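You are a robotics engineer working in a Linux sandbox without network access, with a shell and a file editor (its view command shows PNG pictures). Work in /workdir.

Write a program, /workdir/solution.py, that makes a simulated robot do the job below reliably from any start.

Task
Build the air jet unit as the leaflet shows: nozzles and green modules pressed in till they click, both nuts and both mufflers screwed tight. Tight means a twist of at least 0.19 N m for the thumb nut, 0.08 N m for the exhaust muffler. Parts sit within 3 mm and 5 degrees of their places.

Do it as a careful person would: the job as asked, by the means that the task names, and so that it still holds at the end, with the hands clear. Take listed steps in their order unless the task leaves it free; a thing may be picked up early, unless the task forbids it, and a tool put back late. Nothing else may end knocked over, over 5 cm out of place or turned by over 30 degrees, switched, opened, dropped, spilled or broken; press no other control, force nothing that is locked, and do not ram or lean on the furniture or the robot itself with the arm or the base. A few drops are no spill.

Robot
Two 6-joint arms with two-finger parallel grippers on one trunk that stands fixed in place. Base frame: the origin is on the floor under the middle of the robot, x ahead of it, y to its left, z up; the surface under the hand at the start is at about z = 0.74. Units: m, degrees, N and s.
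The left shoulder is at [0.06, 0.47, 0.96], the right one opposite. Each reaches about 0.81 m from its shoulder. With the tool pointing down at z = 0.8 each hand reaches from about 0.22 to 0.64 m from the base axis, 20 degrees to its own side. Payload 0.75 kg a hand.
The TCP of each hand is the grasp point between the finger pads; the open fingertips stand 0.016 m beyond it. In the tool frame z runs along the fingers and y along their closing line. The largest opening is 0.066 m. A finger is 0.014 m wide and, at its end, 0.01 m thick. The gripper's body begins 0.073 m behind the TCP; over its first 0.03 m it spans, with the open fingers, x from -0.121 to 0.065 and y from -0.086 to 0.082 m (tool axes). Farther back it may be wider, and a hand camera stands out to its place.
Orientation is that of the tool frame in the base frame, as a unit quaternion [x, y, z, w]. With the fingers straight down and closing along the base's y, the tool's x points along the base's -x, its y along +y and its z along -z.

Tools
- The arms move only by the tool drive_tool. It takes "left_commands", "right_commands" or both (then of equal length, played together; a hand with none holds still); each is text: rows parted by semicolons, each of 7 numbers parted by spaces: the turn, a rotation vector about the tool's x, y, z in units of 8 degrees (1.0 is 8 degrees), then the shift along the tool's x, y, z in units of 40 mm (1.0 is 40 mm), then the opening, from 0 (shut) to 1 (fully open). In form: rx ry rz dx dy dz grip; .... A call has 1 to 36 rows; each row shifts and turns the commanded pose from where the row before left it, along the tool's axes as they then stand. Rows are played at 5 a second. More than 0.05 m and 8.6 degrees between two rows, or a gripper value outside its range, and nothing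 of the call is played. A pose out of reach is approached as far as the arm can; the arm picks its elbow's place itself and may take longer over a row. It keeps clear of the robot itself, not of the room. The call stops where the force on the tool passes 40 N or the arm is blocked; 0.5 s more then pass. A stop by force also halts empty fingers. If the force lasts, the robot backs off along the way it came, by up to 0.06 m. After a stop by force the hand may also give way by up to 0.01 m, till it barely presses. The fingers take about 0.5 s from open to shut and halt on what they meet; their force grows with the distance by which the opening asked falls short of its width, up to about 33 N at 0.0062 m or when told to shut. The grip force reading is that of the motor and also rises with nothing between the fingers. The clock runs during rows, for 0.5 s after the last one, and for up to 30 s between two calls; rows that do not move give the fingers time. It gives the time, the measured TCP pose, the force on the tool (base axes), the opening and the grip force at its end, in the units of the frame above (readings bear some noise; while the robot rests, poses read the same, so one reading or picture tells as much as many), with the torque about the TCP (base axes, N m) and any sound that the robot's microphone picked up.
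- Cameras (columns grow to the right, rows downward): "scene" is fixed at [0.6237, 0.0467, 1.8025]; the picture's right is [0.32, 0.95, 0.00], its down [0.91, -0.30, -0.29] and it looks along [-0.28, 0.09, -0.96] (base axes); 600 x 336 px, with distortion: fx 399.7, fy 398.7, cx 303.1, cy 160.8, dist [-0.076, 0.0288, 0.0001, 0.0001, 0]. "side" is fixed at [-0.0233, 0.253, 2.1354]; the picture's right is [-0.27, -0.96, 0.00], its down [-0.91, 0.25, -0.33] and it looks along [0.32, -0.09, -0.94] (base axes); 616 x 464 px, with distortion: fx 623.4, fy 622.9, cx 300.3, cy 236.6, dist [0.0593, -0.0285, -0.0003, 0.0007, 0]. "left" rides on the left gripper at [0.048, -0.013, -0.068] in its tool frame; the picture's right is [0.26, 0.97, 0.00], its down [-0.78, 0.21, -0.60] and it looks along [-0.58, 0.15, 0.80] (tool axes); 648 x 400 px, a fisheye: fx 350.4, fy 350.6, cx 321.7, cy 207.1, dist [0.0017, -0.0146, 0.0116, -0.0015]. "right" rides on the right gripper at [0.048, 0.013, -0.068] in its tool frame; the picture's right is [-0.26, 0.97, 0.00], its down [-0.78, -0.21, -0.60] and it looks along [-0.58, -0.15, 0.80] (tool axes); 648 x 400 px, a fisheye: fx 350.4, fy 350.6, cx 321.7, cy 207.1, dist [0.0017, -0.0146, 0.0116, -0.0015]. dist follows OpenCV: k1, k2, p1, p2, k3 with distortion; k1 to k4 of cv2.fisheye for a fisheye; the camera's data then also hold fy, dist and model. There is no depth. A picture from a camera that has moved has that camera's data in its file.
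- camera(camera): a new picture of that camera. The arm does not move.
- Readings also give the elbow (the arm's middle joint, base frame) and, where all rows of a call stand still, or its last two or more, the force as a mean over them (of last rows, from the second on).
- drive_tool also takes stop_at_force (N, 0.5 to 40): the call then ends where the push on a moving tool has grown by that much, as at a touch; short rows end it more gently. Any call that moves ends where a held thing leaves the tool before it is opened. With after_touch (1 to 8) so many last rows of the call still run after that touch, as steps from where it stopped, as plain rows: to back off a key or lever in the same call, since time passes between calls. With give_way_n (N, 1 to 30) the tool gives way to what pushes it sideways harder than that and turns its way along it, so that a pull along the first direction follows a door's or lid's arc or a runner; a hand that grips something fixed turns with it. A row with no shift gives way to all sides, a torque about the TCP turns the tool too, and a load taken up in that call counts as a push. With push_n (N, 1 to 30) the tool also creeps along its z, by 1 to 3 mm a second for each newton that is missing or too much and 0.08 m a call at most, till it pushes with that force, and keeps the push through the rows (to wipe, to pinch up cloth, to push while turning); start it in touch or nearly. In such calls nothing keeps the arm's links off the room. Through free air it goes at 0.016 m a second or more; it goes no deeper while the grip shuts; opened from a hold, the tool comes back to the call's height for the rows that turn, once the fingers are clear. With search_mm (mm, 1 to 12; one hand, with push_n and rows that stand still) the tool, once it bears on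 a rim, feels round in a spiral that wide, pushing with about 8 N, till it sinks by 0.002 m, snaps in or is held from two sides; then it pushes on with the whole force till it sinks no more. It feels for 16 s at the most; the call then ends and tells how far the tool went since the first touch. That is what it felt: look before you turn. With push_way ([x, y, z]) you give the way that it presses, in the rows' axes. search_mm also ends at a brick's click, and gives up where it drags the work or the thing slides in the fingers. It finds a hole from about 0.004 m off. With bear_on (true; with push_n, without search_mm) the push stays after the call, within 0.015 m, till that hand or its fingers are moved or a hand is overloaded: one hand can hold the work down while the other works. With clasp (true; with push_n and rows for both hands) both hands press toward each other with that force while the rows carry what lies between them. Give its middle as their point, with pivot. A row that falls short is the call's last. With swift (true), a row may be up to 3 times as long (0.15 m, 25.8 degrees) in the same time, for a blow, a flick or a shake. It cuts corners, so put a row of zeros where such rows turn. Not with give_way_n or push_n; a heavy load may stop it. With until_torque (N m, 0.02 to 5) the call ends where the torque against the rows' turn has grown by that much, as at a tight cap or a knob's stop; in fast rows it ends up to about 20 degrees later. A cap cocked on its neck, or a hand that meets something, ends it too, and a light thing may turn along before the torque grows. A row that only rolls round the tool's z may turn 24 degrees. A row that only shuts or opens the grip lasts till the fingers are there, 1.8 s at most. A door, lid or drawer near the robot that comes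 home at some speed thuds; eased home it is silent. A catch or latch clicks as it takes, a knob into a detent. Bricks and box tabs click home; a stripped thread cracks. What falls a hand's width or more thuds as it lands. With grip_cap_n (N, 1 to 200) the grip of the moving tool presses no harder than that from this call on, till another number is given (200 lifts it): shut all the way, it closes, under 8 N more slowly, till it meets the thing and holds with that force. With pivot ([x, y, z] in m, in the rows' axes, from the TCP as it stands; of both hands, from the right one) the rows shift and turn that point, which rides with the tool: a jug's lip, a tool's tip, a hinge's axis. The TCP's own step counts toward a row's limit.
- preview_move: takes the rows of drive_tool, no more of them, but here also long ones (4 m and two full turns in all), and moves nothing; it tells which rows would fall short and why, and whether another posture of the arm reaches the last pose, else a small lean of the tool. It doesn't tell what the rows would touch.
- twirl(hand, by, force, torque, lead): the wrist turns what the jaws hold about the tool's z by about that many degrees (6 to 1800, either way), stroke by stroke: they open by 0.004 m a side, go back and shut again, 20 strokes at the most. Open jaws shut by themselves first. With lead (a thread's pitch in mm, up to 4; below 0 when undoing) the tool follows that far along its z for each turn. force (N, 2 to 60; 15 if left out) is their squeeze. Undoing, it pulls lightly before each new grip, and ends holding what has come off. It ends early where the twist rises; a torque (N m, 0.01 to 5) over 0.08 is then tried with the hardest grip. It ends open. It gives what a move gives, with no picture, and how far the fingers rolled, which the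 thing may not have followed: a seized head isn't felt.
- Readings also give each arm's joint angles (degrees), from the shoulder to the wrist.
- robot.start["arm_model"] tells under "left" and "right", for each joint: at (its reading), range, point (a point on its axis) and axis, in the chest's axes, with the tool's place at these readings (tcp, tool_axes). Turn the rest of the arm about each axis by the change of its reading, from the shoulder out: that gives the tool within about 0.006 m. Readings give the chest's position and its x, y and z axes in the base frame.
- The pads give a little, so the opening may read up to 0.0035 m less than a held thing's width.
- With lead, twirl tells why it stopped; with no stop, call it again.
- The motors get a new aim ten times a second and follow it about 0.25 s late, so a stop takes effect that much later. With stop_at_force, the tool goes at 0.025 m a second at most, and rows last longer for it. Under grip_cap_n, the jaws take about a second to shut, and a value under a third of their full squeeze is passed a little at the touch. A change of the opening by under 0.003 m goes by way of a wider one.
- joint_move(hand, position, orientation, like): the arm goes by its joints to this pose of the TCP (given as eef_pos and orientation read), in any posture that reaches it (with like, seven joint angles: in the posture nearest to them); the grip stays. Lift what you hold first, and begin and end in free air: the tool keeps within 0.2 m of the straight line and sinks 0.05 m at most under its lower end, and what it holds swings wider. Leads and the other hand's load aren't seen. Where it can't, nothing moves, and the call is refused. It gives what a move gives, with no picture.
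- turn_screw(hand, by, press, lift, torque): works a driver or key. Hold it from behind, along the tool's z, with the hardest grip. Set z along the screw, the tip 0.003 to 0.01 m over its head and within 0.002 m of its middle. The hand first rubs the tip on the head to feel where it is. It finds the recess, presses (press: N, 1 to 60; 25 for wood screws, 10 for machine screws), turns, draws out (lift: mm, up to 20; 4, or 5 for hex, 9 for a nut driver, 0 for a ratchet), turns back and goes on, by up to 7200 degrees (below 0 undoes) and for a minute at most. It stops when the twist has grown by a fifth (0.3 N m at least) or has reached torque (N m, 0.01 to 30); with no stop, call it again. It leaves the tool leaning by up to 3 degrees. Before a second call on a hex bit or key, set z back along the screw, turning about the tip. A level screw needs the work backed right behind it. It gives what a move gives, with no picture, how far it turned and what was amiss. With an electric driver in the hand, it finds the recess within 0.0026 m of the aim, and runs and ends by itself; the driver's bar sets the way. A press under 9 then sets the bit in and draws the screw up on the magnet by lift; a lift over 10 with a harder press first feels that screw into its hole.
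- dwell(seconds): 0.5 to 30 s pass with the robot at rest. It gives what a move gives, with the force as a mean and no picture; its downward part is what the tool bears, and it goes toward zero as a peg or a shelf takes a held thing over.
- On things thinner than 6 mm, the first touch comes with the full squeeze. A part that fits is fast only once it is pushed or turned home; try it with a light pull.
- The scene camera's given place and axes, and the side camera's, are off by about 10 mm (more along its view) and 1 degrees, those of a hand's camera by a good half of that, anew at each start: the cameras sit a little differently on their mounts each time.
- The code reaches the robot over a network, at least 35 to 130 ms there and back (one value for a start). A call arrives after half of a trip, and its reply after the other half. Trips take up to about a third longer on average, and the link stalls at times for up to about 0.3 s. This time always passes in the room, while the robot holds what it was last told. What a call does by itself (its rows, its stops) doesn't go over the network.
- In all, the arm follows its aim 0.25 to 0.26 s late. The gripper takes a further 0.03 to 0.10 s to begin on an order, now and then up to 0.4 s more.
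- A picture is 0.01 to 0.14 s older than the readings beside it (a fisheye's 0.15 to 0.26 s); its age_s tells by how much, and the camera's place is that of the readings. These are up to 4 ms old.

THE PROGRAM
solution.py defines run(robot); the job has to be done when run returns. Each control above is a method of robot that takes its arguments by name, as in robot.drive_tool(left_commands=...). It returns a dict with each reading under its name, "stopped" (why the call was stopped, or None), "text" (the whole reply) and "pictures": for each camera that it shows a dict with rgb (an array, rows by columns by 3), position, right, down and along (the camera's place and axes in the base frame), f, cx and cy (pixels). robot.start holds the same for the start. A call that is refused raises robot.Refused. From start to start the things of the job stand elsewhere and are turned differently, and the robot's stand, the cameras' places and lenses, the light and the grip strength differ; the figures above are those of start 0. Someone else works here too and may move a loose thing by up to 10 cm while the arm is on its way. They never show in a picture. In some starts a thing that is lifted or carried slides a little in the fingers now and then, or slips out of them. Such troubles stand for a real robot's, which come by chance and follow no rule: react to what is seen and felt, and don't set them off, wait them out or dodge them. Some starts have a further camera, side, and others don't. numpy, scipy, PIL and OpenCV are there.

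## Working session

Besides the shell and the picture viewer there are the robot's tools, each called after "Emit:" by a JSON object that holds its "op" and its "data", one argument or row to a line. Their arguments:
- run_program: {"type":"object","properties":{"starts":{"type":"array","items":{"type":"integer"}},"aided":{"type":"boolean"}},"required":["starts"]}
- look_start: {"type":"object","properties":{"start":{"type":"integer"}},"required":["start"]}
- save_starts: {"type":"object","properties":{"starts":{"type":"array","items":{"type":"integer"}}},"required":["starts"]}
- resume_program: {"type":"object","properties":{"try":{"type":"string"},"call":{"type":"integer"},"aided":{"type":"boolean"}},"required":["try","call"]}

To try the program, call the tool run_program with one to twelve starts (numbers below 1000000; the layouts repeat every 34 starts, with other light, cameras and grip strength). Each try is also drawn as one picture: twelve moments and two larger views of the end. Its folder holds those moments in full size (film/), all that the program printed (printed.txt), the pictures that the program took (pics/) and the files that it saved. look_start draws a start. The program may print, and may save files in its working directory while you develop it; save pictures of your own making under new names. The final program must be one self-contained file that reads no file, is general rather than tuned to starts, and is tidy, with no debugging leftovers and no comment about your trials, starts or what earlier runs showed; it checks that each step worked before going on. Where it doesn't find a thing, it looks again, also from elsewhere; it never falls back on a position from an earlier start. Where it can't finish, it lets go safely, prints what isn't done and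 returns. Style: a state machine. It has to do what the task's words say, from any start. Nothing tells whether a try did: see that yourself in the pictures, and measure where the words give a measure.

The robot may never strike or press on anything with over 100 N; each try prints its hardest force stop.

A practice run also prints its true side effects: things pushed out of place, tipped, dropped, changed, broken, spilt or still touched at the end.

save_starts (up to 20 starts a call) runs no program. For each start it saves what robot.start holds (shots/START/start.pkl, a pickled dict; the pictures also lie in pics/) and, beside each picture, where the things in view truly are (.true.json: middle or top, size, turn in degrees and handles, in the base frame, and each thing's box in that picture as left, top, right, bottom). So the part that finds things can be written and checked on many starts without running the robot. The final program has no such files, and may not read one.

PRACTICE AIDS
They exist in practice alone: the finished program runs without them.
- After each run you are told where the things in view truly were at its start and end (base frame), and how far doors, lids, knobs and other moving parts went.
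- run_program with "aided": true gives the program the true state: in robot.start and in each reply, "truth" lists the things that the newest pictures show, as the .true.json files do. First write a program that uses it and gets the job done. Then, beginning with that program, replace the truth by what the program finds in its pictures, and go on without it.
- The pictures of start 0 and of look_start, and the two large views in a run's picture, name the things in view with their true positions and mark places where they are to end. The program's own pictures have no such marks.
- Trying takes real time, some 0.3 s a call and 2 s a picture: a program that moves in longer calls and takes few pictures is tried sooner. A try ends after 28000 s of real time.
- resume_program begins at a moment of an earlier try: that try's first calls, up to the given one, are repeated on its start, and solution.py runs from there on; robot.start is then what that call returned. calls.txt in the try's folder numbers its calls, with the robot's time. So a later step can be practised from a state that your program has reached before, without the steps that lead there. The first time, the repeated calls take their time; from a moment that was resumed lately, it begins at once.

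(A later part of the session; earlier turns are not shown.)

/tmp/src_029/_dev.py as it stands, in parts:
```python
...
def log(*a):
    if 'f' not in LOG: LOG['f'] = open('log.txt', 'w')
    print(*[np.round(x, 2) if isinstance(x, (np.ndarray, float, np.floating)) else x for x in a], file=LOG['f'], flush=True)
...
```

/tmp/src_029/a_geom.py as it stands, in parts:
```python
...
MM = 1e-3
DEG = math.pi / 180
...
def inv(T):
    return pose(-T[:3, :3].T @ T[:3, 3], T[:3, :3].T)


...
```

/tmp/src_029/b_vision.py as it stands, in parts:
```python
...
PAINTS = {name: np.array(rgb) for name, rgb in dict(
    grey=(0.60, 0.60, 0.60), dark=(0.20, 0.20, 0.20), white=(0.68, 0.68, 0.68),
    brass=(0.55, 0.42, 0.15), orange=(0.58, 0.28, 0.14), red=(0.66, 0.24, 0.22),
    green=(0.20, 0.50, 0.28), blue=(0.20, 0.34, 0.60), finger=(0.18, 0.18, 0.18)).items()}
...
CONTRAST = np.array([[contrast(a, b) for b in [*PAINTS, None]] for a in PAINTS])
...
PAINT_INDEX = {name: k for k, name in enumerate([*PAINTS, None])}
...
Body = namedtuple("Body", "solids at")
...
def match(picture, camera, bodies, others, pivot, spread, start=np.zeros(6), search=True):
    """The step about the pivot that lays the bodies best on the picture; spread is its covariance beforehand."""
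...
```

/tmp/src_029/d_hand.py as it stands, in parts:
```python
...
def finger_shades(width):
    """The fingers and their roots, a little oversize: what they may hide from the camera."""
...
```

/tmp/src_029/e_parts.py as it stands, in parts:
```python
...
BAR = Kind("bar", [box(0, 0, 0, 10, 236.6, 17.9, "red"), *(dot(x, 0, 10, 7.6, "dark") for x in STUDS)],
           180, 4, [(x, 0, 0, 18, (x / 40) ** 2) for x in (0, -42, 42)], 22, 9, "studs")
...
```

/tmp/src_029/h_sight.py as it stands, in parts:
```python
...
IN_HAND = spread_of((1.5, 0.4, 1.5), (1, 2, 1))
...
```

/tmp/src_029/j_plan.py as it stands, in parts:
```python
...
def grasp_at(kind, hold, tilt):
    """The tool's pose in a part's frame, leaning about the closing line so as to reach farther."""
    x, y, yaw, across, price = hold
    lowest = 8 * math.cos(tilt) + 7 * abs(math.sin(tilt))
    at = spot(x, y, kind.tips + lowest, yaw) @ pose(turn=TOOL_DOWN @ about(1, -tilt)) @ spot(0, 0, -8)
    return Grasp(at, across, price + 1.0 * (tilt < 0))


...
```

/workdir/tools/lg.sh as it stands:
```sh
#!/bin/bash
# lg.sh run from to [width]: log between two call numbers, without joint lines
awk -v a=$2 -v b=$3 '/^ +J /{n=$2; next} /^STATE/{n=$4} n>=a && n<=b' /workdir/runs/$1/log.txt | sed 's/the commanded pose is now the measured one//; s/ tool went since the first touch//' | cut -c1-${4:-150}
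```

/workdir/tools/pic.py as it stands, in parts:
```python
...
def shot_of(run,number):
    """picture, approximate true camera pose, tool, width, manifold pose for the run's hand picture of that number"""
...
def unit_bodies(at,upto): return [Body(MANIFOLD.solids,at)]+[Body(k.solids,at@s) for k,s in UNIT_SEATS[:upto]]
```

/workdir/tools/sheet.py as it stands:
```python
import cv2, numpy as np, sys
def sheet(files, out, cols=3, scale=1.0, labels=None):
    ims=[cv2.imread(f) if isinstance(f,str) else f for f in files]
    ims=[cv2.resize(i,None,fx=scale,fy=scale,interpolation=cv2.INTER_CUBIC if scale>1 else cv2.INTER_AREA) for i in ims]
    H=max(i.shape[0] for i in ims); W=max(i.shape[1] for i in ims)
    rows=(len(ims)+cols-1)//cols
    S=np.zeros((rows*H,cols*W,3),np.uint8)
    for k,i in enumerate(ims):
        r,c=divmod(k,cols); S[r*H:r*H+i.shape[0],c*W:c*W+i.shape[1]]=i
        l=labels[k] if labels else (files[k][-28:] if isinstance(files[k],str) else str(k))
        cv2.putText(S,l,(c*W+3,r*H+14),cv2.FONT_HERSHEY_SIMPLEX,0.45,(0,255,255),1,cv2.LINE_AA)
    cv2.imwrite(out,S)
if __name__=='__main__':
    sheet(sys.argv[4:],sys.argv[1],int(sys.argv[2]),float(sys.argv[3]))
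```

```bash
cd /workdir; tools/lg.sh 029_start162 470 491 170 | grep -v "slid$" | head -30; grep "^found" runs/029_start162/log.txt; ls runs/029_start162/film; python3 tools/sheet.py /tmp/s.png 2 1.0 runs/029_start162/o108_p.jpg runs/029_start162/o109_p.jpg runs/029_start162/o111_p.jpg runs/029_start162/film/11_*.png
```

```text
   lower 9.85 8.5 [-2.5  2.4  1.3]
   lower 5.35 6.85 [-0.5  0.2  1.1]
   lower 2.8 5.0 [-1.8  1.2  6. ]
   pic 103 call 473 left
   obs manifold 0.78 320 [ 0.04 -0.02  0.46] [-0.05  0.03 -0.04]
   load nut 0.92 71 [-0.04  0.07 -0.4 ] [ 0.   -0.11 -0.13] 
   sunk [-0.25 -0.23  4.66  0.27  0.1   0.03]
STATE start_thread call 473 t 894.3 fit nut
STATE release call 474 t 897.8 fit nut
STATE review call 476 t 900.8 fit nut
   pic 104 call 477 left
   obs manifold 0.89 673 [ 2.12 -0.98  1.06] [-0.23 -0.39 -0.01]
   part nut 0.97 95 [-0.11 -0.5  -0.4 ] [0.44 0.33 0.23]
STATE choose call 477 t 900.8 fit nut
   pick 1.42 right tilt 24.0 across 26 [ 602.88 -106.58  762.46]
STATE approach call 477 t 900.8 fit nut
   pic 105 call 482 right
   obs nut 0.97 107 [-0.83 -0.71 -1.93] [-0.12  0.19 -4.1 ]
STATE grip call 482 t 916.3 fit nut
   settled 1 [ 0.05 -0.74  0.36] [ 0.13  0.28 -0.07]
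   shut 24.7 33.1 [0.7 0.6 1.3]
STATE lift call 486 t 921.9 fit nut
   pic 106 call 488 right
   load nut 0.94 74 [-0.92 -0.07  0.07] [ 0.09 -0.2  -0.2 ] 
STATE carry call 488 t 924.1 fit nut
   drop 1.26 [300. 140. 740.] False
STATE set_down call 488 t 924.1 fit nut
   pic 107 call 491 right
   load nut 0.87 69 [-0.79 -0.11 -0.13] [ 0.08 -0.08 -0.18] 
found manifold [430.36 157.59] -107.72
found tray [ 394.88 -141.24] -34.41
found valve [519.77 489.89] -64.51
found valve [544.16 386.1 ] 20.06
found valve [401.65 458.3 ] 120.71
found valve [440.41 362.85] 42.78
found bar [620.23 373.17] 97.78
found nut [ 603.58 -105.57] -0.71
found nut [580.55  13.82] 1.76
found valve [568.19 451.16] 31.19
00_0s.png
01_58s.png
02_99s.png
03_191s.png
04_320s.png
05_497s.png
06_703s.png
07_1034s.png
08_1166s.png
09_1336s.png
10_1550s.png
11_1789s.png
```

View /tmp/s.png

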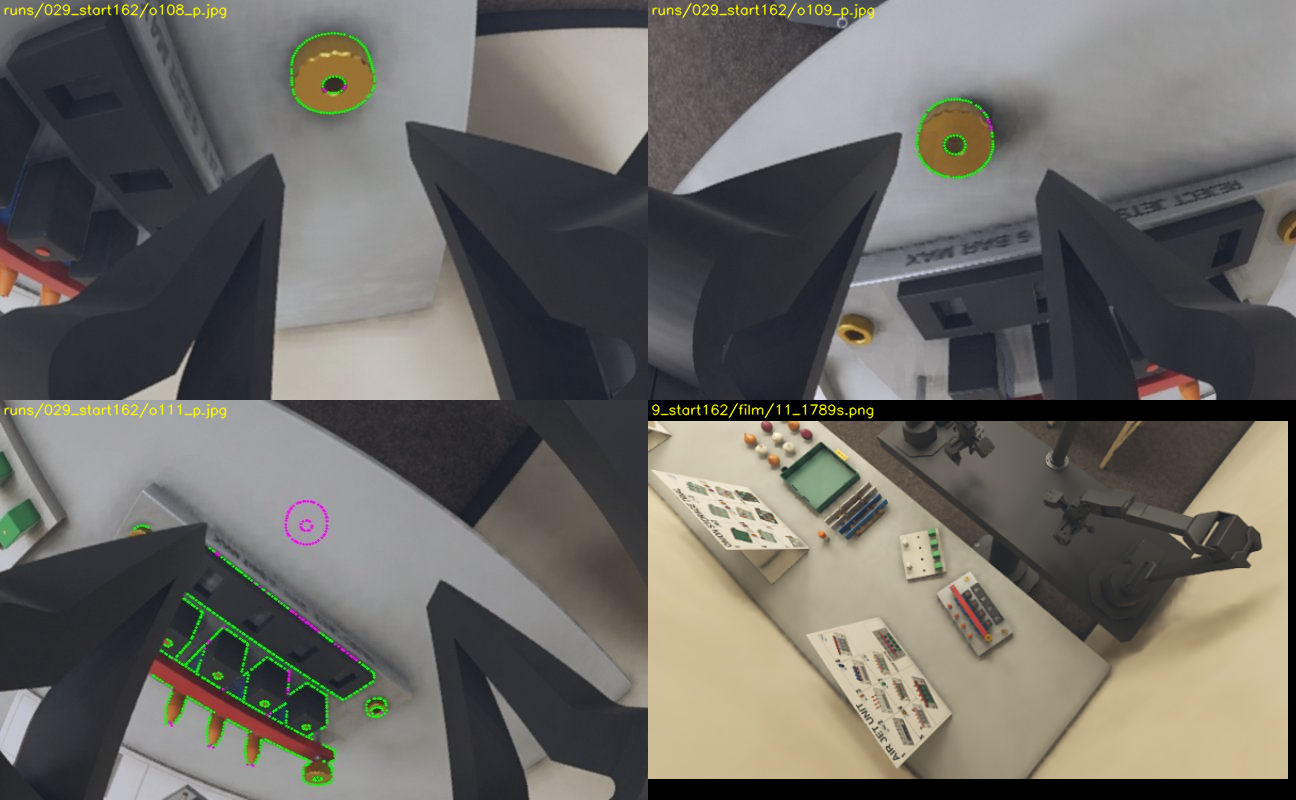

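```bash
cd /workdir; sed -n 1,75p src/i_find.py; cat src/f_world.py | sed -n 50,90p; cat tools/tplan.py | head -50
```

```text
from h_sight import *


# ------------------------------------------------------- finding things afresh

CELL = 2 * MM
BENCH_LOW, BENCH_HIGH = np.array([0.10, -0.50]), np.array([0.90, 0.85])
BENCH_SHAPE = tuple(np.rint((BENCH_HIGH - BENCH_LOW) / CELL).astype(int))
HUES = dict(red=(0, 11), orange=(21, 10), brass=(39, 11), green=(138, 25), blue=(-139, 25))


def bench_points(z):
    """The middles of the bench map's cells at that height."""
    cells = np.moveaxis(np.indices(BENCH_SHAPE), 0, -1)
    return np.dstack([BENCH_LOW + cells * CELL, np.full(BENCH_SHAPE, z)])


def cell_of(points):
    """Flat indices into a bench map."""
    i, j = (np.clip(((points[..., k] - BENCH_LOW[k]) / CELL + 0.5).astype(np.int32), 0, BENCH_SHAPE[k] - 1) for k in (0, 1))
    return i * BENCH_SHAPE[1] + j


def disc(radius):
    size = 2 * round(radius / CELL) + 1
    return cv2.getStructuringElement(cv2.MORPH_ELLIPSE, (size, size))


def ramp(value, low, high):
    return np.clip((value - low) / (high - low), 0, 1)


class TopView:
    """A picture laid flat on a level plane, with how much each cell looks like each paint."""

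    def __init__(self, picture, camera, z, shades=()):
        points = bench_points(z)
        local = apply(inv(camera), points)
        pixels = picture.project(local)
        self.seen = picture.inside(pixels, 1) & (camera[2, 3] - z > 0.5 * np.linalg.norm(local, axis=-1)) & (local[..., 2] > 0)
        if shades:
            self.seen[self.seen] = np.isinf(first_hits(shades, camera[:3, 3], unit(points[self.seen] - camera[:3, 3]))[0])
        self.rgb = picture.sample(pixels)
        red, green, blue = np.moveaxis(self.rgb, -1, 0)
        a, b = red - (green + blue) / 2, (green - blue) * 0.866
        self.level = self.rgb.max(-1)
        self.hue, self.colourful = np.arctan2(b, a) / DEG, ramp(np.hypot(a, b) / (self.level + 0.05), 0.14, 0.27)

    def looks(self, paint):
        if paint in HUES:
            hue, width = HUES[paint]
            return self.colourful * np.exp(-(wrap(self.hue - hue, 360) / width) ** 4)
        lighter = cv2.dilate(np.clip(self.level * 200, 1, 255).astype(np.uint8), disc(0.008 if paint == "dark" else 0))
        ratio = self.level / (cv2.medianBlur(lighter, 45) / 200)
        return (ramp(ratio, 0.85, 0.65) if paint == "dark" else ramp(ratio, 1.02, 1.15)) * (1 - self.colourful)


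def probes_of(bodies):
    """For each paint that shows from above: points just inside its patches, and points around them."""
    corners = np.vstack([apply(at, solid.corners) for solids, at in bodies for solid in solids])
    low, high = corners.min(0) - 0.014, corners.max(0) + 0.014
    grid = np.stack(np.meshgrid(*(np.arange(low[k], high[k], MM) for k in (0, 1)), [0.0]), -1)[:, :, 0]
    eye = UP * 50
    depth, paints = first_hits(bodies, eye, unit(grid.reshape(-1, 3) - eye))
    probes, heights = {}, []
    for paint in [*HUES, "dark", "white"]:
        patch = (paints == PAINT_INDEX[paint]).reshape(grid.shape[:2]).astype(np.uint8)
        inside, outside = (cv2.distanceTransform(mask, cv2.DIST_L2, 3) for mask in (patch, 1 - patch))
        inner, outer = (inside > min(2.5, inside.max() / 2)) & (inside < 7), (outside > 7) & (outside < 11)
        if inner.sum() > 30 and inside.max() > 2:
            chance = np.random.default_rng(0)
            probes[paint] = (math.sqrt(inner.sum()), chance.permutation(grid[inner])[:48], chance.permutation(grid[outer])[:48])
            heights.append(eye[2] - depth[inner.ravel()])
    return probes, float(np.concatenate(heights).mean())

        self.mean = self.mean + gain @ fit.step
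        self.spread = self.spread - gain @ (spread - fit.spread) @ gain.T
        self.spread = (self.spread + self.spread.T) / 2


class Part:
    """One of the pieces to be fitted, with its pose on the thing that it belongs to."""

    def __init__(self, kind, at=np.eye(4)):
        self.kind, self.at, self.seated = kind, at, False


class Thing:
    """What rests on the table in one piece: the manifold or the tray with their parts, or a single part."""

    def __init__(self, belief, kind, parts=None):
        self.belief, self.kind, self.index = belief, kind, belief.add(np.zeros(3))
        self.single, self.hard_to_see = parts is None, False
        self.solids, self.parts = ([], [Part(kind)]) if self.single else (kind.solids, parts)

    def put(self, at, shift, turn):
        """Takes it to be at that pose, give or take so many mm and degrees."""
        self.belief.mean[self.index] = at[0, 3], at[1, 3], yaw_of(at)
        self.belief.doubt(self.index, [shift * MM, shift * MM, turn * DEG])

    def loosen(self, shift, turn):
        self.belief.loosen(self.index, [shift * MM, shift * MM, turn * DEG])

    def at(self, mean=None):
        x, y, yaw = (self.belief.mean if mean is None else mean)[self.index]
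        return flat(x, y, TABLE, yaw)

    def bodies(self, at=None, but=None):
        at = self.at() if at is None else at
        return [Body(self.solids, at)] + [Body(part.kind.solids, at @ part.at) for part in self.parts if part is not but]


def corners_of(bodies):
    return np.vstack([apply(at, solid.corners) for solids, at in bodies for solid in solids])
import sys,pickle,json,time; sys.path[:0]=['/workdir/src','/workdir/tools']
from j_plan import *
import i_find; i_find.log=lambda *a:None
from truth import things
class A:
    failed_at = []
    def __init__(s,n): s.name=n;s.side=SIDES[n];s.shoulder=np.array([.06,.47*SIDES[n],.96])
    def offsets(s): return np.zeros(6)
arms=[A('left'),A('right')]
def layout(s):
    T=things(s);g=lambda n:[flat(*t['centre'][:2],TABLE,t['yaw']*DEG) for t in T if t['name']==n]
    M=g('valve manifold')[0]@spot(0,-2.5,0);nz=g('air nozzle');tray=flat(*np.mean([a[:3,3] for a in nz],0),yaw_of(nz[0])+math.pi)
    parts=[(k,tray@a) for k,a in TRAY_SEATS]+[(VALVE,a) for a in g('solenoid valve')]+[(BAR,a) for a in g('clamp bar')]+[(NUT,a) for a in g('thumb nut')]
    d=pickle.load(open(f'/workdir/shots/{s}/start.pkl','rb'));p=Picture(d['pictures']['scene'])
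    c=[a for a in sightings(p,p.given,(),Thing(Belief(),NUT),.6) if norm((a-parts[-1][1])[:2,3])>.04]
    parts.append((NUT,c[0] if c else tray@spot(110,0,0)))
    fixed=[Body(MANIFOLD.solids,M),Body(TRAY.solids,tray)]
    pts=corners_of(fixed+[Body(k.solids,a) for k,a in parts])
    m=np.zeros(BENCH_SHAPE,np.uint8);cv2.fillConvexPoly(m,convex_patch(pts),1,shift=4)
    P=bench_points(TABLE);tab=(cv2.dilate(m,disc(.03))>0)|((P[...,0]>pts[:,0].min())&(P[...,0]<.70)&(P[...,1]>-.3)&(P[...,1]<.62))
    st=P[::10,::10][cv2.erode(tab.astype(np.uint8),disc(.016))[::10,::10]>0]
    return M,tray,parts,fixed,airspace_over(tab.astype(np.uint8)),[pose(p) for p in st if p[0]<.62]
def follow(kind,place,seat,room,stands,toppled=False):
    R=Route(arms,room,kind,seat,stands,toppled);txt=''
    for hop in range(6):
        pr,arm,g,tw=R.pick(place)
        if pr>3 and place[2,3]<.76 and kind in (BAR,NUT,VALVE):
            r=min((r for a in arms for r in (rakes if kind is BAR else tugs)(a,R,place)),key=lambda r:r.price,default=None)
            if r and r.price<pr: txt+='(%.1f rake %.1f %s%d %.0f)'%(pr,r.price,r.arm.name[0],round(tilt_of(r.start)/DEG),norm((r.end-r.start)[:3,3])/MM); place=r.leaves; continue
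        if hop==0: txt='%.1f'%pr
        if not np.isfinite(pr): break
        _,place,done=R.drop(arm,g);txt+='%s%d%s'%(arm.name[0].upper(),round(tilt_of(g.at)/DEG)*(-1 if g.at[2,0]>0.01 else 1),('*' if g.price else '')+('' if done else '~' if lean_of(place)>.2 else '^' if place[2,3]>.75 else '_'))
        if done: break
    return txt
if __name__=='__main__':
  only=[a for a in sys.argv[1:] if not a.isdigit()]
  for s in [int(a) for a in sys.argv[1:] if a.isdigit()]:
    M,tray,parts,fixed,air,st=layout(s);out=[];t0=time.time();rng=np.random.default_rng(s)
    for kind,seat in UNIT_SEATS:
        cand=[i for i,(k,a) in enumerate(parts) if k is kind];i=min(cand,key=lambda i:norm(parts[i][1][:2,3]-arms[0].shoulder[:2]));place=parts.pop(i)[1]
        room=Room(fixed+[Body(k.solids,a) for k,a in parts],air)
        stands=st+([M@l for l in UNIT_LEDGES] if kind not in(VALVE,BAR) else [])
        if 'fall' in only:
            if len(cand)==2 or kind is BAR:
                rest=level_rests(kind)[rng.integers(1,len(level_rests(kind)))] if kind is not NOZZLE and kind is not MUFFLER else lying_rests(kind)[0]
                at=flat(*place[:2,3],TABLE+(.0139 if kind in(NOZZLE,MODULE,MUFFLER) else 0),rng.uniform(0,6.3))@rest
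                t1=time.time(); out.append(kind.name[:2]+'[%d]'%(lean_of(at)/DEG+.5)+follow(kind,at,M@seat,room,stands,True)+'(%.0fs)'%(time.time()-t1))
        elif not only or kind.name in only: out.append(kind.name[:2]+follow(kind,place,M@seat,room,stands))
        if kind in (NUT,MUFFLER):
            try: p=plan_strokes(arms,Room(fixed,air),kind,M@seat); out[-1:]=[''.join(out[-1:])+'{%s%d:%d}'%(p.arm.name[0],round(tilt_of(p.grasp.at)/DEG)*(-1 if p.grasp.price else 1),p.last-p.first)]
```

```bash
cd /workdir; for r in runs/02[5-9]_start*; do echo -n "$(basename $r): "; awk '/^STATE/{k=$NF} /   drop .*False/{gsub(/[\[\]]/," "); printf "%s(%d,%d,%d) ", substr(k,1,3), $3,$4,$5}' $r/log.txt; echo; done | cut -c1-260 | tail -26
```

```text
026_start104: noz(320,80,740) val(420,100,740) mod(340,80,740) muf(340,80,740) 
026_start105: noz(360,40,740) val(480,40,740) nut(540,160,740) nut(440,40,740) mod(300,60,740) mod(420,40,740) muf(320,40,740) 
026_start106: noz(340,0,740) noz(340,0,740) noz(320,0,740) val(600,500,740) val(340,-20,740) val(520,520,740) val(480,340,740) mod(360,-20,740) mod(360,-20,740) mod(360,-20,740) muf(340,0,740) 
026_start107: noz(300,0,740) noz(300,0,740) nut(540,200,740) mod(560,180,740) mod(300,0,740) muf(300,0,740) 
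026_start108: noz(340,-20,740) noz(340,-20,740) noz(340,-20,740) noz(320,-20,740) nut(340,-20,740) nut(320,-20,740) mod(320,-20,740) mod(320,-40,740) mod(320,-40,740) mod(320,-20,740) muf(340,-20,740) 
026_start109: noz(303,52,762) noz(302,52,762) noz(302,52,762) val(480,80,740) nut(480,40,740) mod(304,52,762) mod(303,52,762) muf(303,52,762) muf(340,0,740) 
026_start110: noz(342,86,762) nut(580,220,740) nut(343,85,762) mod(340,86,762) muf(340,86,762) 
026_start111: noz(332,33,762) noz(332,33,762) noz(332,33,762) noz(332,33,762) nut(480,60,740) mod(320,-20,740) mod(320,-20,740) mod(320,-20,740) muf(300,-40,740) 
026_start112: noz(340,0,740) noz(340,0,740) noz(340,0,740) noz(340,0,740) val(560,180,740) nut(560,180,740) nut(420,40,740) mod(340,20,740) mod(340,20,740) mod(340,20,740) muf(340,0,740) muf(340,0,740) 
026_start113: noz(571,207,762) noz(356,124,762) val(600,320,740) nut(600,280,740) nut(413,-196,752) nut(520,40,740) mod(600,280,740) mod(600,280,740) muf(520,20,740) 
026_start124: noz(400,20,740) 
026_start129: noz(360,40,740) noz(340,40,740) nut(340,-20,740) mod(380,0,740) mod(380,0,740) muf(380,-40,740) muf(360,40,740) 
027_start22: 
028_start22: 
029_start149: noz(320,-20,740) noz(320,-20,740) noz(300,-20,740) noz(300,-40,740) val(480,100,740) val(500,60,740) nut(320,-20,740) mod(320,-40,740) mod(320,-40,740) mod(320,-40,740) mod(300,-20,740) muf(320,-40,740) 
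029_start150: noz(354,27,762) noz(354,26,762) noz(354,26,762) bar(440,380,740) 
029_start152: noz(300,-20,740) noz(300,-20,740) noz(300,-20,740) val(280,-20,740) val(460,360,740) nut(400,0,740) mod(400,0,740) mod(300,-40,740) mod(300,-40,740) mod(300,-20,740) 
029_start155: noz(340,20,740) noz(340,20,740) noz(340,20,740) nut(600,480,740) nut(280,140,740) mod(340,0,740) mod(340,0,740) mod(340,0,740) muf(340,20,740) muf(340,20,740) 
029_start156: noz(357,27,762) noz(357,27,762) noz(286,32,762) nut(520,120,740) nut(280,-60,740) mod(280,-60,740) mod(280,-60,740) mod(280,-60,740) muf(280,-60,740) 
029_start157: noz(280,20,740) noz(280,-60,740) nut(280,-20,740) nut(280,40,740) nut(520,-8,752) nut(480,440,740) mod(280,-60,740) mod(300,40,740) muf(300,20,740) 
029_start158: noz(400,20,740) val(480,480,740) mod(400,20,740) 
029_start159: noz(320,-40,740) noz(320,-40,740) noz(320,-40,740) noz(320,-40,740) bar(600,260,740) nut(560,180,740) mod(320,-40,740) mod(320,-40,740) mod(320,-40,740) mod(320,-40,740) muf(320,-40,740) 
029_start160: noz(300,-20,740) noz(320,-20,740) noz(300,-20,740) noz(300,-20,740) val(460,60,740) nut(460,60,740) mod(360,-20,740) mod(360,-20,740) mod(360,-20,740) mod(360,-20,740) muf(300,-20,740) 
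029_start161: noz(320,-20,740) noz(320,-20,740) noz(320,-20,740) noz(320,-20,740) nut(600,260,740) mod(380,0,740) mod(380,0,740) mod(380,0,740) mod(320,0,740) muf(320,0,740) muf(320,-20,740) 
029_start162: noz(300,-40,740) noz(300,-40,740) noz(320,-20,740) noz(300,-40,740) nut(340,-20,740) nut(300,140,740) 
029_start164: noz(320,-20,740) noz(320,-20,740) noz(320,-20,740) noz(320,-20,740) val(480,360,740) nut(560,180,740) nut(320,-20,740) mod(360,-20,740) mod(360,-20,740) mod(360,-20,740) mod(300,0,740) muf(320,-20,740) 
```

```bash
cd /workdir; grep -A13 "pic 95 call" runs/029_start150/log.txt | cut -c1-120; grep -A13 "pic 96 call" runs/029_start150/log.txt | cut -c1-120; grep -n "STATE sink_bar" runs/029_start157/log.txt | head; grep -B14 -m1 "STATE sink_bar" runs/029_start157/log.txt | cut -c1-120; grep -A12 "^class Solid" src/a_geom.py | head -5; sed -n '/^def dot/,/^$/p;/^def rod/,/^$/p;/^def box/,/^$/p' src/a_geom.py
```

```text
   pic 95 call 456 left
   obs manifold 0.85 376 [ 0.07 -0.08 -0.02] [-0.05  0.09  0.01]
   load bar 0.81 101 [-0.03  0.14  0.52] [-0.32 -1.72 -0.81] 
   load bar 0.87 117 [0.43 0.83 0.  ] [-2.01 -1.45 -1.06] slid
   load bar 0.84 107 [0.11 0.22 0.92] [-0.5  -1.34 -0.95] slid
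   load bar 0.83 106 [-0.02  0.12  0.34] [-0.24 -1.58 -0.85] slid
   load bar 0.83 103 [-0.41 -0.16  3.5 ] [-0.32 -2.85 -0.42] slid
   load bar 0.9 120 [ 0.23  0.84 -3.71] [-1.83 -1.54 -1.03] slid
   load bar 0.85 111 [-0.02  0.28  1.18] [-0.75 -3.81 -1.46] slid
   load bar 0.8 99 [-0.27  0.28  1.21] [-0.96 -1.93  0.51] slid
   load bar 0.36 101 [0.02 0.4  1.78] [-1.32 -6.27 -2.57] slid
   load bar 0.83 102 [-0.03  0.01  0.05] [-0.4   1.75  1.38] slid
   sunk [-0.37  2.29 18.57  1.77 -0.94  0.2 ]
      J 457 l 0 [-48.86  28.54   5.92   4.99  60.73  51.27] [ 0.07 -1.14 -0.59  0.03 -0.04 -0.11] 17.3
   pic 96 call 466 left
   obs manifold 0.78 347 [-0.55  0.26 -0.14] [0.05 0.18 0.04]
   load bar 0.82 96 [-0.16  0.01 -0.01] [-0.08 -0.58 -0.11] 
   load bar 0.78 94 [-0.11  0.16 -3.62] [ 0.03 -0.69 -0.09] slid
   load bar 0.81 109 [-0.34 -0.05  0.08] [-0.03 -1.16  0.09] slid
   load bar 0.83 94 [ 0.14  0.09 -0.02] [-0.13  0.23 -0.39] slid
   load bar 0.88 99 [-0.04 -0.63  1.23] [ 1.28  0.86 -0.46] slid
   load bar 0.55 93 [ 0.55  0.49 -5.75] [-0.48  2.   -1.06] slid
   load bar 0.64 92 [-0.02  0.11  0.52] [-0.36 -2.69 -0.74] slid
   load bar 0.86 97 [ 0.07 -0.05 -0.4 ] [0.17 2.28 0.3 ] slid
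   load bar 0.32 89 [-0.02 -0.03 -0.23] [ 0.04 -3.33 -2.54] slid
   load bar 0.73 80 [ 0.16 -0.11 -0.63] [-0.06  3.43  1.95] slid
   sunk [ 0.73 -1.44 21.45 -1.41  0.56  0.71]
      J 467 l 0 [-48.92  29.42   4.37   4.33  63.24  51.91] [ 0.06 -1.15 -0.54 -0.11  0.12 -0.01] 17.3
870:STATE sink_bar call 375 t 799.3 fit bar
1002:STATE sink_bar call 425 t 864.0 fit bar
      J 374 l 1 [-34.36  26.81   7.77  -9.68  52.39  72.1 ] [ 0.02 -0.66 -0.66 -0.09  0.06 -0.55] 17.5
   pic 86 call 375 left
   obs manifold 0.89 298 [ 0.33  0.06 -0.17] [-0.03  0.24  0.07]
   load bar 0.38 110 [-0.29 -0.07 -0.66] [ 0.26 -1.3   0.41] 
   load bar 0.39 110 [-0.85  0.1  -4.3 ] [ 0.51 -1.25  0.35] slid
   load bar 0.46 111 [-0.55 -0.1  -1.32] [ 0.42 -1.87  0.54] slid
   load bar 0.45 114 [-0.02 -0.03  0.01] [ 0.09 -0.71  0.28] slid
   load bar 0.37 112 [ 0.3  -0.24  2.92] [-0.12 -1.31  0.47] slid
   load bar 0.44 102 [-1.13  0.42 -6.51] [-0.04  2.35 -0.56] slid
   load bar 0.48 111 [-0.63 -0.1  -0.66] [ 0.17 -5.16  0.38] slid
   load bar 0.37 113 [ 0.07 -0.03 -0.66] [0.35 2.56 0.45] slid
   load bar 0.19 94 [0.44 0.31 1.32] [-0.78 -3.64 -1.44] slid
   load bar 0.22 99 [-0.09 -0.17 -1.57] [0.77 4.17 1.65] slid
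   aligned [-0.41  0.35 -1.49  0.14  0.06  0.22]
STATE sink_bar call 375 t 799.3 fit bar
class Solid:
    """A convex solid spanned between two polygons, with points along its edges."""

    def __init__(self, low, high, paint, traced=True):
        low, high = np.array(low, float), np.array(high, float)
def box(x, y, z0, z1, size_x, size_y, paint, traced=True):
    """A box, given in millimetres."""
    ring = np.array([[-1, -1], [1, -1], [1, 1], [-1, 1]]) * [size_x / 2, size_y / 2] + [x, y]
    return Solid(np.c_[ring, [z0] * 4] * MM, np.c_[ring, [z1] * 4] * MM, paint, traced)

def rod(x, y, z0, z1, across, paint, top=None, traced=True):
    """An upright cylinder, or a cone where the top's diameter is given, in millimetres."""
    angles = np.arange(20) * math.pi / 10
    ring = np.c_[np.cos(angles), np.sin(angles)] * 0.504
    return Solid(np.c_[ring * across + [x, y], [z0] * 20] * MM,
                 np.c_[ring * (top or across) + [x, y], [z1] * 20] * MM, paint, traced)

def dot(x, y, z, across, paint, traced=True):
    return rod(x, y, z, z + 0.05, across, paint, traced=traced)
```

```bash
cd /workdir; python3 - <<'E'
import sys; sys.path[:0]=['/workdir/src','/workdir/tools']
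from pic import *
ims=[]
for run,n in (('029_start150',95),('029_start157',86)):
    p=shot_of(run,n)[0]
    im=np.clip(p.rgb[...,::-1]*255,0,255).astype(np.uint8)
    ims.append(im)
    ims.append(cv2.imread('runs/%s/o%03d_p.jpg'%(run,n)))
cv2.imwrite('/tmp/s.png',np.vstack([np.hstack(ims[:2]),np.hstack(ims[2:])]))
E
```

```text
(no output)
```

View /tmp/s.png

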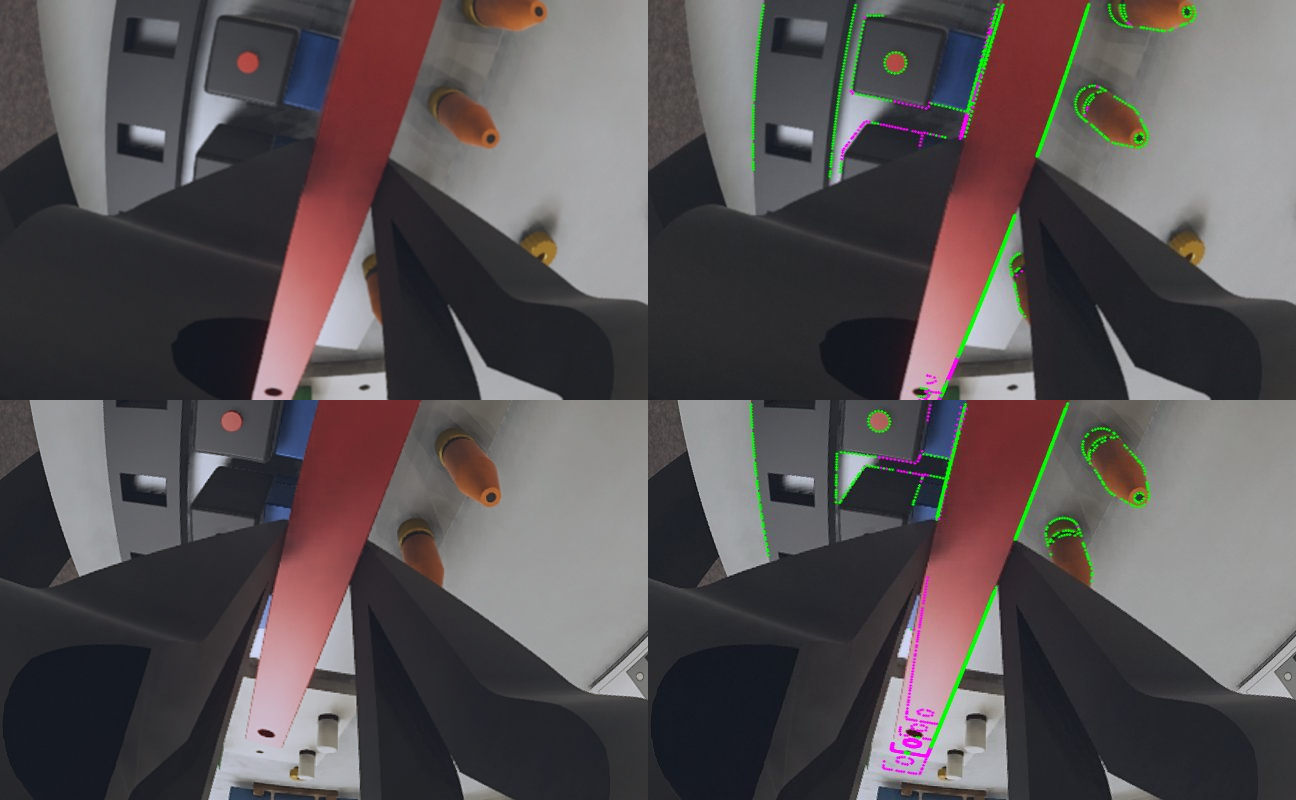

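```bash
cd /workdir; cat > /tmp/tbar.py <<'E'
import sys; sys.path[:0]=['/workdir/src','/workdir/tools']
from pic import *
import b_vision
def cases(run):
    L=open(f'/workdir/runs/{run}/log.txt').read().split('\n'); out=[]; tilt=0; n=0; st=''
    for l in L:
        if l.startswith('STATE'): st=l.split()[1]
        if l.startswith('   pick'): tilt=float(l.split()[4])
        if l.startswith('   pic '): n=int(l.split()[1])
        if l.startswith('   load bar') and not l.endswith('slid') and st in ('lift','align'): out.append((n,tilt,l[11:]))
    return out
for run in sys.argv[1:]:
    for n,tilt,l in cases(run)[:7]:
        p,cam,tool,width,M,mount=shot_of(run,n)
        start=inv(grasp_at(BAR,BAR.holds[0],tilt*DEG).at)
        others=[Body(finger_shades(width),tool),*unit_bodies(M,8)]
        txt=''
        for f in (0.1,0.5,1.0):
            step=b_vision.PAINTS['dark']-b_vision.PAINTS['red']; w=step-step.mean()+f*step.mean()
            b_vision.CONTRAST[PAINT_INDEX['dark'],PAINT_INDEX['red']]=w/(w@step)
            fit=match(p,cam,[Body(BAR.solids,tool@start)],others,tool,IN_HAND)
            txt+=' | %.2f %3d %s %s'%(fit.score,fit.count,np.round(fit.step[:3]/MM,1),np.round(fit.step[3:]/DEG,1))
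        print(run[4:],n,int(tilt),txt)
E
python3 /tmp/tbar.py 029_start150 029_start157 029_start156 029_start164 026_start113 2>&1 | sed 's/  */ /g'
```

```text
start150 78 6 | 0.99 123 [0.1 1. 0.5] [-2.3 -0.4 0.7] | 0.98 121 [0.1 1. 0.5] [-2.3 -0.4 0.7] | 0.98 123 [0.1 1. 0.5] [-2.3 -0.4 0.7]
start150 79 6 | 0.84 105 [-0.3 0.2 -2.8] [-0. 1. -0.2] | 0.83 106 [-0.3 0.2 -2.9] [-0. 1. -0.2] | 0.83 106 [-0.3 0.2 -2.9] [-0. 1. -0.2]
start150 80 6 | 0.78 98 [-0.3 0.2 -2.9] [-0. 1. -0.2] | 0.76 97 [-0.2 0.2 -2.9] [-0. 1. -0.1] | 0.76 97 [-0.2 0.2 -2.9] [-0. 1. -0.1]
start150 81 6 | 0.73 94 [-0.2 0.2 -2.9] [ 0. 1. -0.1] | 0.77 99 [-0.3 0.2 -2.9] [-0. 1. -0.1] | 0.77 99 [-0.3 0.2 -2.9] [-0. 1. -0.1]
start150 91 0 | 1.00 131 [0.2 0.1 0.4] [-0.3 -0.1 -0.3] | 1.00 131 [0.2 0.1 0.4] [-0.3 -0.1 -0.3] | 1.00 131 [0.2 0.1 0.4] [-0.3 -0.1 -0.3]
start150 92 0 | 0.79 104 [0.1 0.1 0.2] [-0.2 -0.2 -0.2] | 0.81 106 [0.2 0.1 0.2] [-0.3 -0.1 -0.3] | 0.81 106 [0.2 0.1 0.2] [-0.3 -0.1 -0.3]
start150 93 0 | 0.79 104 [-0.1 0.1 0.3] [-0.5 -2.8 -0.3] | 0.81 107 [-0.2 0.1 0.2] [-0.4 -3. -0.2] | 0.81 107 [-0.2 0.1 0.2] [-0.4 -3. -0.2]
start157 84 12 | 0.72 133 [ 1.1 -0.1 0.9] [-0.2 -3.5 -0.7] | 0.74 137 [ 1.2 -0.1 0.9] [-0.2 -3.6 -0.6] | 0.53 116 [-0.3 -0.1 0.9] [-0.1 -5. -0.3]
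start157 85 12 | 0.23 111 [ 0.1 -0. 1.2] [-0.4 -3.3 -1. ] | 0.46 111 [-0.3 -0.1 0.7] [-0.1 -5.3 -0.5] | 0.40 116 [-0.3 -0.1 0.7] [-0.1 -5.2 -0.5]
start157 86 12 | 0.24 109 [ 0.1 -0. 1.1] [-0.3 -3. -0.7] | 0.63 121 [0.5 0. 1.2] [-0.2 -2.4 -0.9] | 0.64 121 [0.5 0. 1.2] [-0.2 -2.4 -0.9]
start157 93 12 | 0.66 106 [ 0.2 -0. 0.1] [0.2 2.6 0.3] | 0.25 100 [-0. -0.1 -0. ] [0.3 2. 0.5] | 0.24 97 [-0. -0.1 -0.1] [0.3 1.8 0.5]
start157 94 12 | 0.73 103 [ 0.2 -0. 0.3] [0.1 2.9 0.2] | 0.54 104 [-0.1 -0.1 -0.1] [0.4 1.4 0.7] | 0.55 101 [-0.2 -0.1 -0.1] [0.4 1.3 0.7]
start156 78 0 | 1.00 148 [-0.5 -0. 0.5] [-0.2 -0.2 0.2] | 1.00 148 [-0.5 -0. 0.5] [-0.2 -0.2 0.2] | 1.00 148 [-0.5 -0. 0.5] [-0.2 -0.2 0.2]
start156 79 0 | 1.00 138 [-0.1 -0. 0.5] [-0.2 -0.3 0.2] | 1.00 138 [-0.2 -0. 0.4] [-0.2 -0.3 0.2] | 1.00 138 [-0.2 -0. 0.4] [-0.2 -0.3 0.2]
start156 80 0 | 1.00 137 [-0.1 -0. 0.5] [-0.2 -0.3 0.2] | 1.00 137 [-0.2 -0. 0.4] [-0.3 -0.4 0.2] | 1.00 137 [-0.2 -0. 0.4] [-0.3 -0.4 0.2]
start164 89 0 | 1.00 168 [-0.2 0.1 -0.3] [-0.2 0.4 -0.2] | 1.00 168 [-0.2 0.1 -0.3] [-0.2 0.4 -0.2] | 1.00 168 [-0.2 0.1 -0.3] [-0.2 0.4 -0.2]
start164 90 0 | 0.98 164 [-0. 0.1 -0.5] [-0.1 0.4 -0.2] | 0.98 164 [-0.1 0.1 -0.5] [-0.1 0.4 -0.2] | 0.98 164 [-0.1 0.1 -0.5] [-0.1 0.4 -0.2]
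start164 91 0 | 0.94 158 [-0.1 0.1 -0.5] [-0.1 0.5 -0.2] | 0.94 158 [-0.1 0.1 -0.5] [-0.1 0.5 -0.2] | 0.94 158 [-0.1 0.1 -0.5] [-0.1 0.5 -0.2]
start113 85 12 | 1.00 114 [0.3 0. 1.2] [-0.3 -0.5 0. ] | 1.00 114 [0.3 0. 1.2] [-0.3 -0.5 0. ] | 1.00 114 [0.3 0. 1.2] [-0.3 -0.5 0. ]
start113 86 12 | 0.99 117 [ 0.5 -0.1 2.8] [-0.1 -1.3 0.1] | 0.99 117 [ 0.5 -0.1 2.8] [-0.1 -1.3 0.1] | 0.99 117 [ 0.5 -0.1 2.8] [-0.1 -1.3 0.1]
start113 87 12 | 1.00 116 [ 0.6 -0.2 2.7] [-0. -1.2 0.1] | 1.00 116 [ 0.6 -0.2 2.7] [-0. -1.2 0.1] | 1.00 116 [ 0.6 -0.2 2.7] [-0. -1.2 0.1]
start113 88 12 | 1.00 118 [ 0.6 -0.1 2.7] [-0.1 -1.2 0.1] | 1.00 118 [ 0.6 -0.1 2.7] [-0.1 -1.2 0.1] | 1.00 118 [ 0.6 -0.1 2.7] [-0.1 -1.2 0.1]
start113 89 12 | 1.00 117 [ 0.5 -0.1 2.7] [-0.1 -1.3 0.1] | 1.00 117 [ 0.5 -0.1 2.7] [-0.1 -1.3 0.1] | 1.00 117 [ 0.5 -0.1 2.7] [-0.1 -1.3 0.1]
```

```bash
cd /workdir; for r in runs/02[2-9]_start*; do awk -v r=$(basename $r) '/^STATE/{if(s&&n>1||s&&n==1&&!h){print r, k, txt}; s=($2=="click"); n=0; h=0; txt=""; k=$4" "$NF} s&&/pressed/{n++; txt=txt" P"$2":"$3} s&&/heard/{h=1; txt=txt" H"} s&&/load/&&!/slid$/{txt=txt" L"$3} s&&/sunk/{$1=""; txt=txt $0} s&&/SETBACK/{txt=txt" SETBACK"}' $r/log.txt; done | sed 's/ H H/ H/; s/  */ /g' | cut -c1-260; echo; cat runs/02[5-9]_start*/log.txt | awk '/^STATE/{s=($2=="click")} s&&/pressed 20/{print int($3*2)/2}' | sort -n | uniq -c | tr '\n' ';'
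```

```text
022_start52 123 nozzle P20:0.97 L0.28 [-0.08 0.12 3.51 0.63 10.39 -0.31] SETBACK
022_start66 98 nozzle P20:1.75 L0.47 [-0.83 -0.03 4. -0.38 11.15 0.33] SETBACK
025_start79 1202 module P20:-0.91 [-1.04 0.78 -1.2 -0.7 0.9 1.45] P28:-0.82 L1.0 [-0.72 0.12 -0.32 -0.87 2.77 1.52] P30:-2.64 [-1.46 2.9 -2.86 0.2 2.65 1.61]
025_start83 898 module P20:7.23 L1.0 [ 2.33 2.2 6.49 0.24 -0.85 -1.42] P28:7.14 L0.96 [ 4.38 4.29 6.28 1.35 -2.23 -1.51] SETBACK
026_start106 206 nozzle P20:10.23 L0.79 [ 3.14 -0.67 10.18 0.97 -0.94 -1.05] SETBACK
026_start124 187 nozzle P20:1.29 L0.56 [ 2.18 0.16 3.09 0.32 10.61 -0.39] SETBACK
029_start155 193 nozzle P20:0.82 L0.46 [ 3.58 0.19 3. 0.15 8.18 -0.33] P28:2.56 L0.92 [-0.16 0.38 3.79 -0.73 6.44 -0.38] P30:-13.84 L0.07 [ 10.36 -0.37 -13.42 -0.76 4.41 -0.71] SETBACK
029_start155 214 nozzle P20:-1.95 L0.18 [ 1.34 0.22 -1.56 0.14 -0.63 -0.57] P28:-1.32 L0.22 [ 5.84 0.53 -1.21 -0. -2.12 -2.06] SETBACK
029_start155 230 nozzle P20:-1.79 L0.17 [ 0.91 0.23 -1.62 -0.59 -0.1 0.83] P28:-1.34 L0.21 [ 5.16 1.38 -1.23 -0.56 -2.59 0.76] SETBACK
029_start155 248 nozzle P20:-13.3 L0.05 [ 16.65 0.29 -12.82 0.05 -1.85 0.51] SETBACK
029_start155 259 nozzle P20:-1.38 L0.0 [ 2.05 -0.12 -1.15 -0.13 -1.29 -1.12] P28:-1.18 L0.06 [ 5.84 0.21 -1.25 -0.08 -3.21 -1.06] SETBACK
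029_start155 277 nozzle P20:-2.08 L0.05 [-0.76 0.24 -1.98 0.5 -0.72 1.17] P28:-2.57 L0.06 [-2.63 0.78 -2.45 -0.3 -2.09 -2.95] P30:-1.78 L0.0 [-0.13 -0.06 -1.86 -0.7 -2.7 -3.2 ]
029_start155 774 module P20:8.06 L0.97 [ 3.33 0.99 7.77 0.54 -1.2 -1.57] P28:7.72 L0.99 [ 4.4 1.53 7.74 0.66 -2.6 -2.57] SETBACK

      1 -13;      1 -2.5;      6 -2;      8 -1.5;     34 -1;     66 -0.5;    141 0;     18 0.5;      3 1;      1 7;      1 8;      1 10;
```

```bash
cd /workdir; grep -n "STATE click" runs/029_start155/log.txt | sed -n 3p; tools/lg.sh 029_start155 150 215 190 | grep -v "slid$\|   pic \|obs manif" | tail -42
```

```text
437:STATE click call 193 t 398.0 fit nozzle
   settled 2 [-0.29  0.79 -1.26] [0.08 0.26 0.06]
   shut 12.5 28.5 [-0.6  2.3  0.5]
STATE lift call 178 t 381.1 fit nozzle
   load nozzle 0.87 47 [ 0.13  0.13 -0.01] [-0.4  -0.72 -0.  ] 
STATE carry call 180 t 383.3 fit nozzle
   drop 0.0 [463.46 180.71 764.  ] True
STATE align call 180 t 383.3 fit nozzle
   load nozzle 0.91 52 [ 0.33  0.07 -0.17] [-0.25 -0.43  0.02] 
   settled 5 [-0.64 -0.52  1.07] [-0.15 -0.11  0.09]
   load nozzle 0.9 52 [ 0.47  0.07 -0.3 ] [-0.51 -0.05  0.03] 
   aligned [-0.66 -0.61  0.67 -0.6  -0.19  0.13]
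STATE sink call 191 t 395.1 fit nozzle
   lower 6.33 7.86 [0.5 0.5 3.8]
   lower 2.8 5.85 [-4.   3.7  6. ]
STATE click call 193 t 398.0 fit nozzle
   STOP left [-1.9  1.4 -0.3] the left: [0.0041, -0.0029, -0.0052] | stopped in row 3 (left hand): it sank and bears again, or is held from two sides; 
   pressed 20 0.82
   load nozzle 0.46 26 [-2.36 -0.01 -2.26] [-0.1   0.63  0.  ] 
   sunk [ 3.58  0.19  3.    0.15  8.18 -0.33]
   STOP left [ 4.2 -6.7  9.6] the left: [-0.0021, 0.0022, -0.0001]
   pressed 28 2.56
   load nozzle 0.92 44 [ 1.29  0.02 -0.9 ] [ 0.04  2.   -0.01] 
   sunk [-0.16  0.38  3.79 -0.73  6.44 -0.38]
   STOP left [-5.6  6.3 18. ] 
   pressed 30 -13.84
   load nozzle 0.07 3 [-2.62 -0.53 -1.72] [-0.02 -0.09  0.11] 
   sunk [ 10.36  -0.37 -13.42  -0.76   4.41  -0.71]
SETBACK call 202 click the nozzle did not go into its seat
STATE recover call 202 t 427.6 fit nozzle
STATE carry call 203 t 431.5 fit nozzle
   slid [-6.27  0.27  2.25  0.19 13.03 -0.08]
   drop 0.57 [463.65 180.73 764.  ] True
STATE align call 203 t 431.5 fit nozzle
   load nozzle 0.22 15 [-3.09 -0.52 -2.09] [-0.42  0.22  0.19] 
   settled 4 [ 0.5   0.37 -0.06] [-0.15  0.26  0.31]
   load nozzle 0.22 15 [-3.09 -0.52 -2.24] [-0.28  0.5   0.15] 
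   aligned [ 0.21  0.5  -0.35  0.01  0.23  0.29]
STATE sink call 212 t 441.5 fit nozzle
   lower 7.35 5.87 [ 1.3 -0.6  2.4]
   lower 2.85 1.79 [-1.3  1.6  0.7]
STATE click call 214 t 444.8 fit nozzle
   STOP left [ 0.1  2.  10.4] the left: [0.0001, -0.0002, 0.0001]
```

```bash
cd /workdir; python3 - <<'E'
import glob,collections
D=collections.defaultdict(list)
for f in sorted(glob.glob('runs/02[5-9]_start*/log.txt')):
    st='';cur=None
    for l in open(f):
        if l.startswith('STATE'): st=l.split()[1]; call=l.split()[3]
        if l.startswith('   load'):
            w=l.split(); s=float(w[2]) if int(w[3])>=15 else 0
            if not l.rstrip().endswith('slid'): cur=[s,f[5:17],st,call]; D[w[1]].append(cur)
            else: cur[0]=max(cur[0],s)
for k,v in D.items():
    bad=[x for x in v if x[0]<0.55]
    print(k,len(v),len(bad),' '.join('%s/%s/%s:%.2f'%(x[1][4:].replace('start','').strip('/lo'),x[2][:3],x[3],x[0]) for x in bad if '155' not in x[1])[:1500])
E
grep -n "def upright" -A3 src/*.py
```

```text
nozzle 695 22 
valve 654 1 86/lif/301:0.49
bar 356 1 157/ali/367:0.48
nut 369 1 97/set/537:0.36
module 598 0 
muffler 349 0 
src/a_geom.py:68:def upright(T):
src/a_geom.py-69-    return lean_of(T) < 10 * DEG
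src/a_geom.py-70-
src/a_geom.py-71-
```

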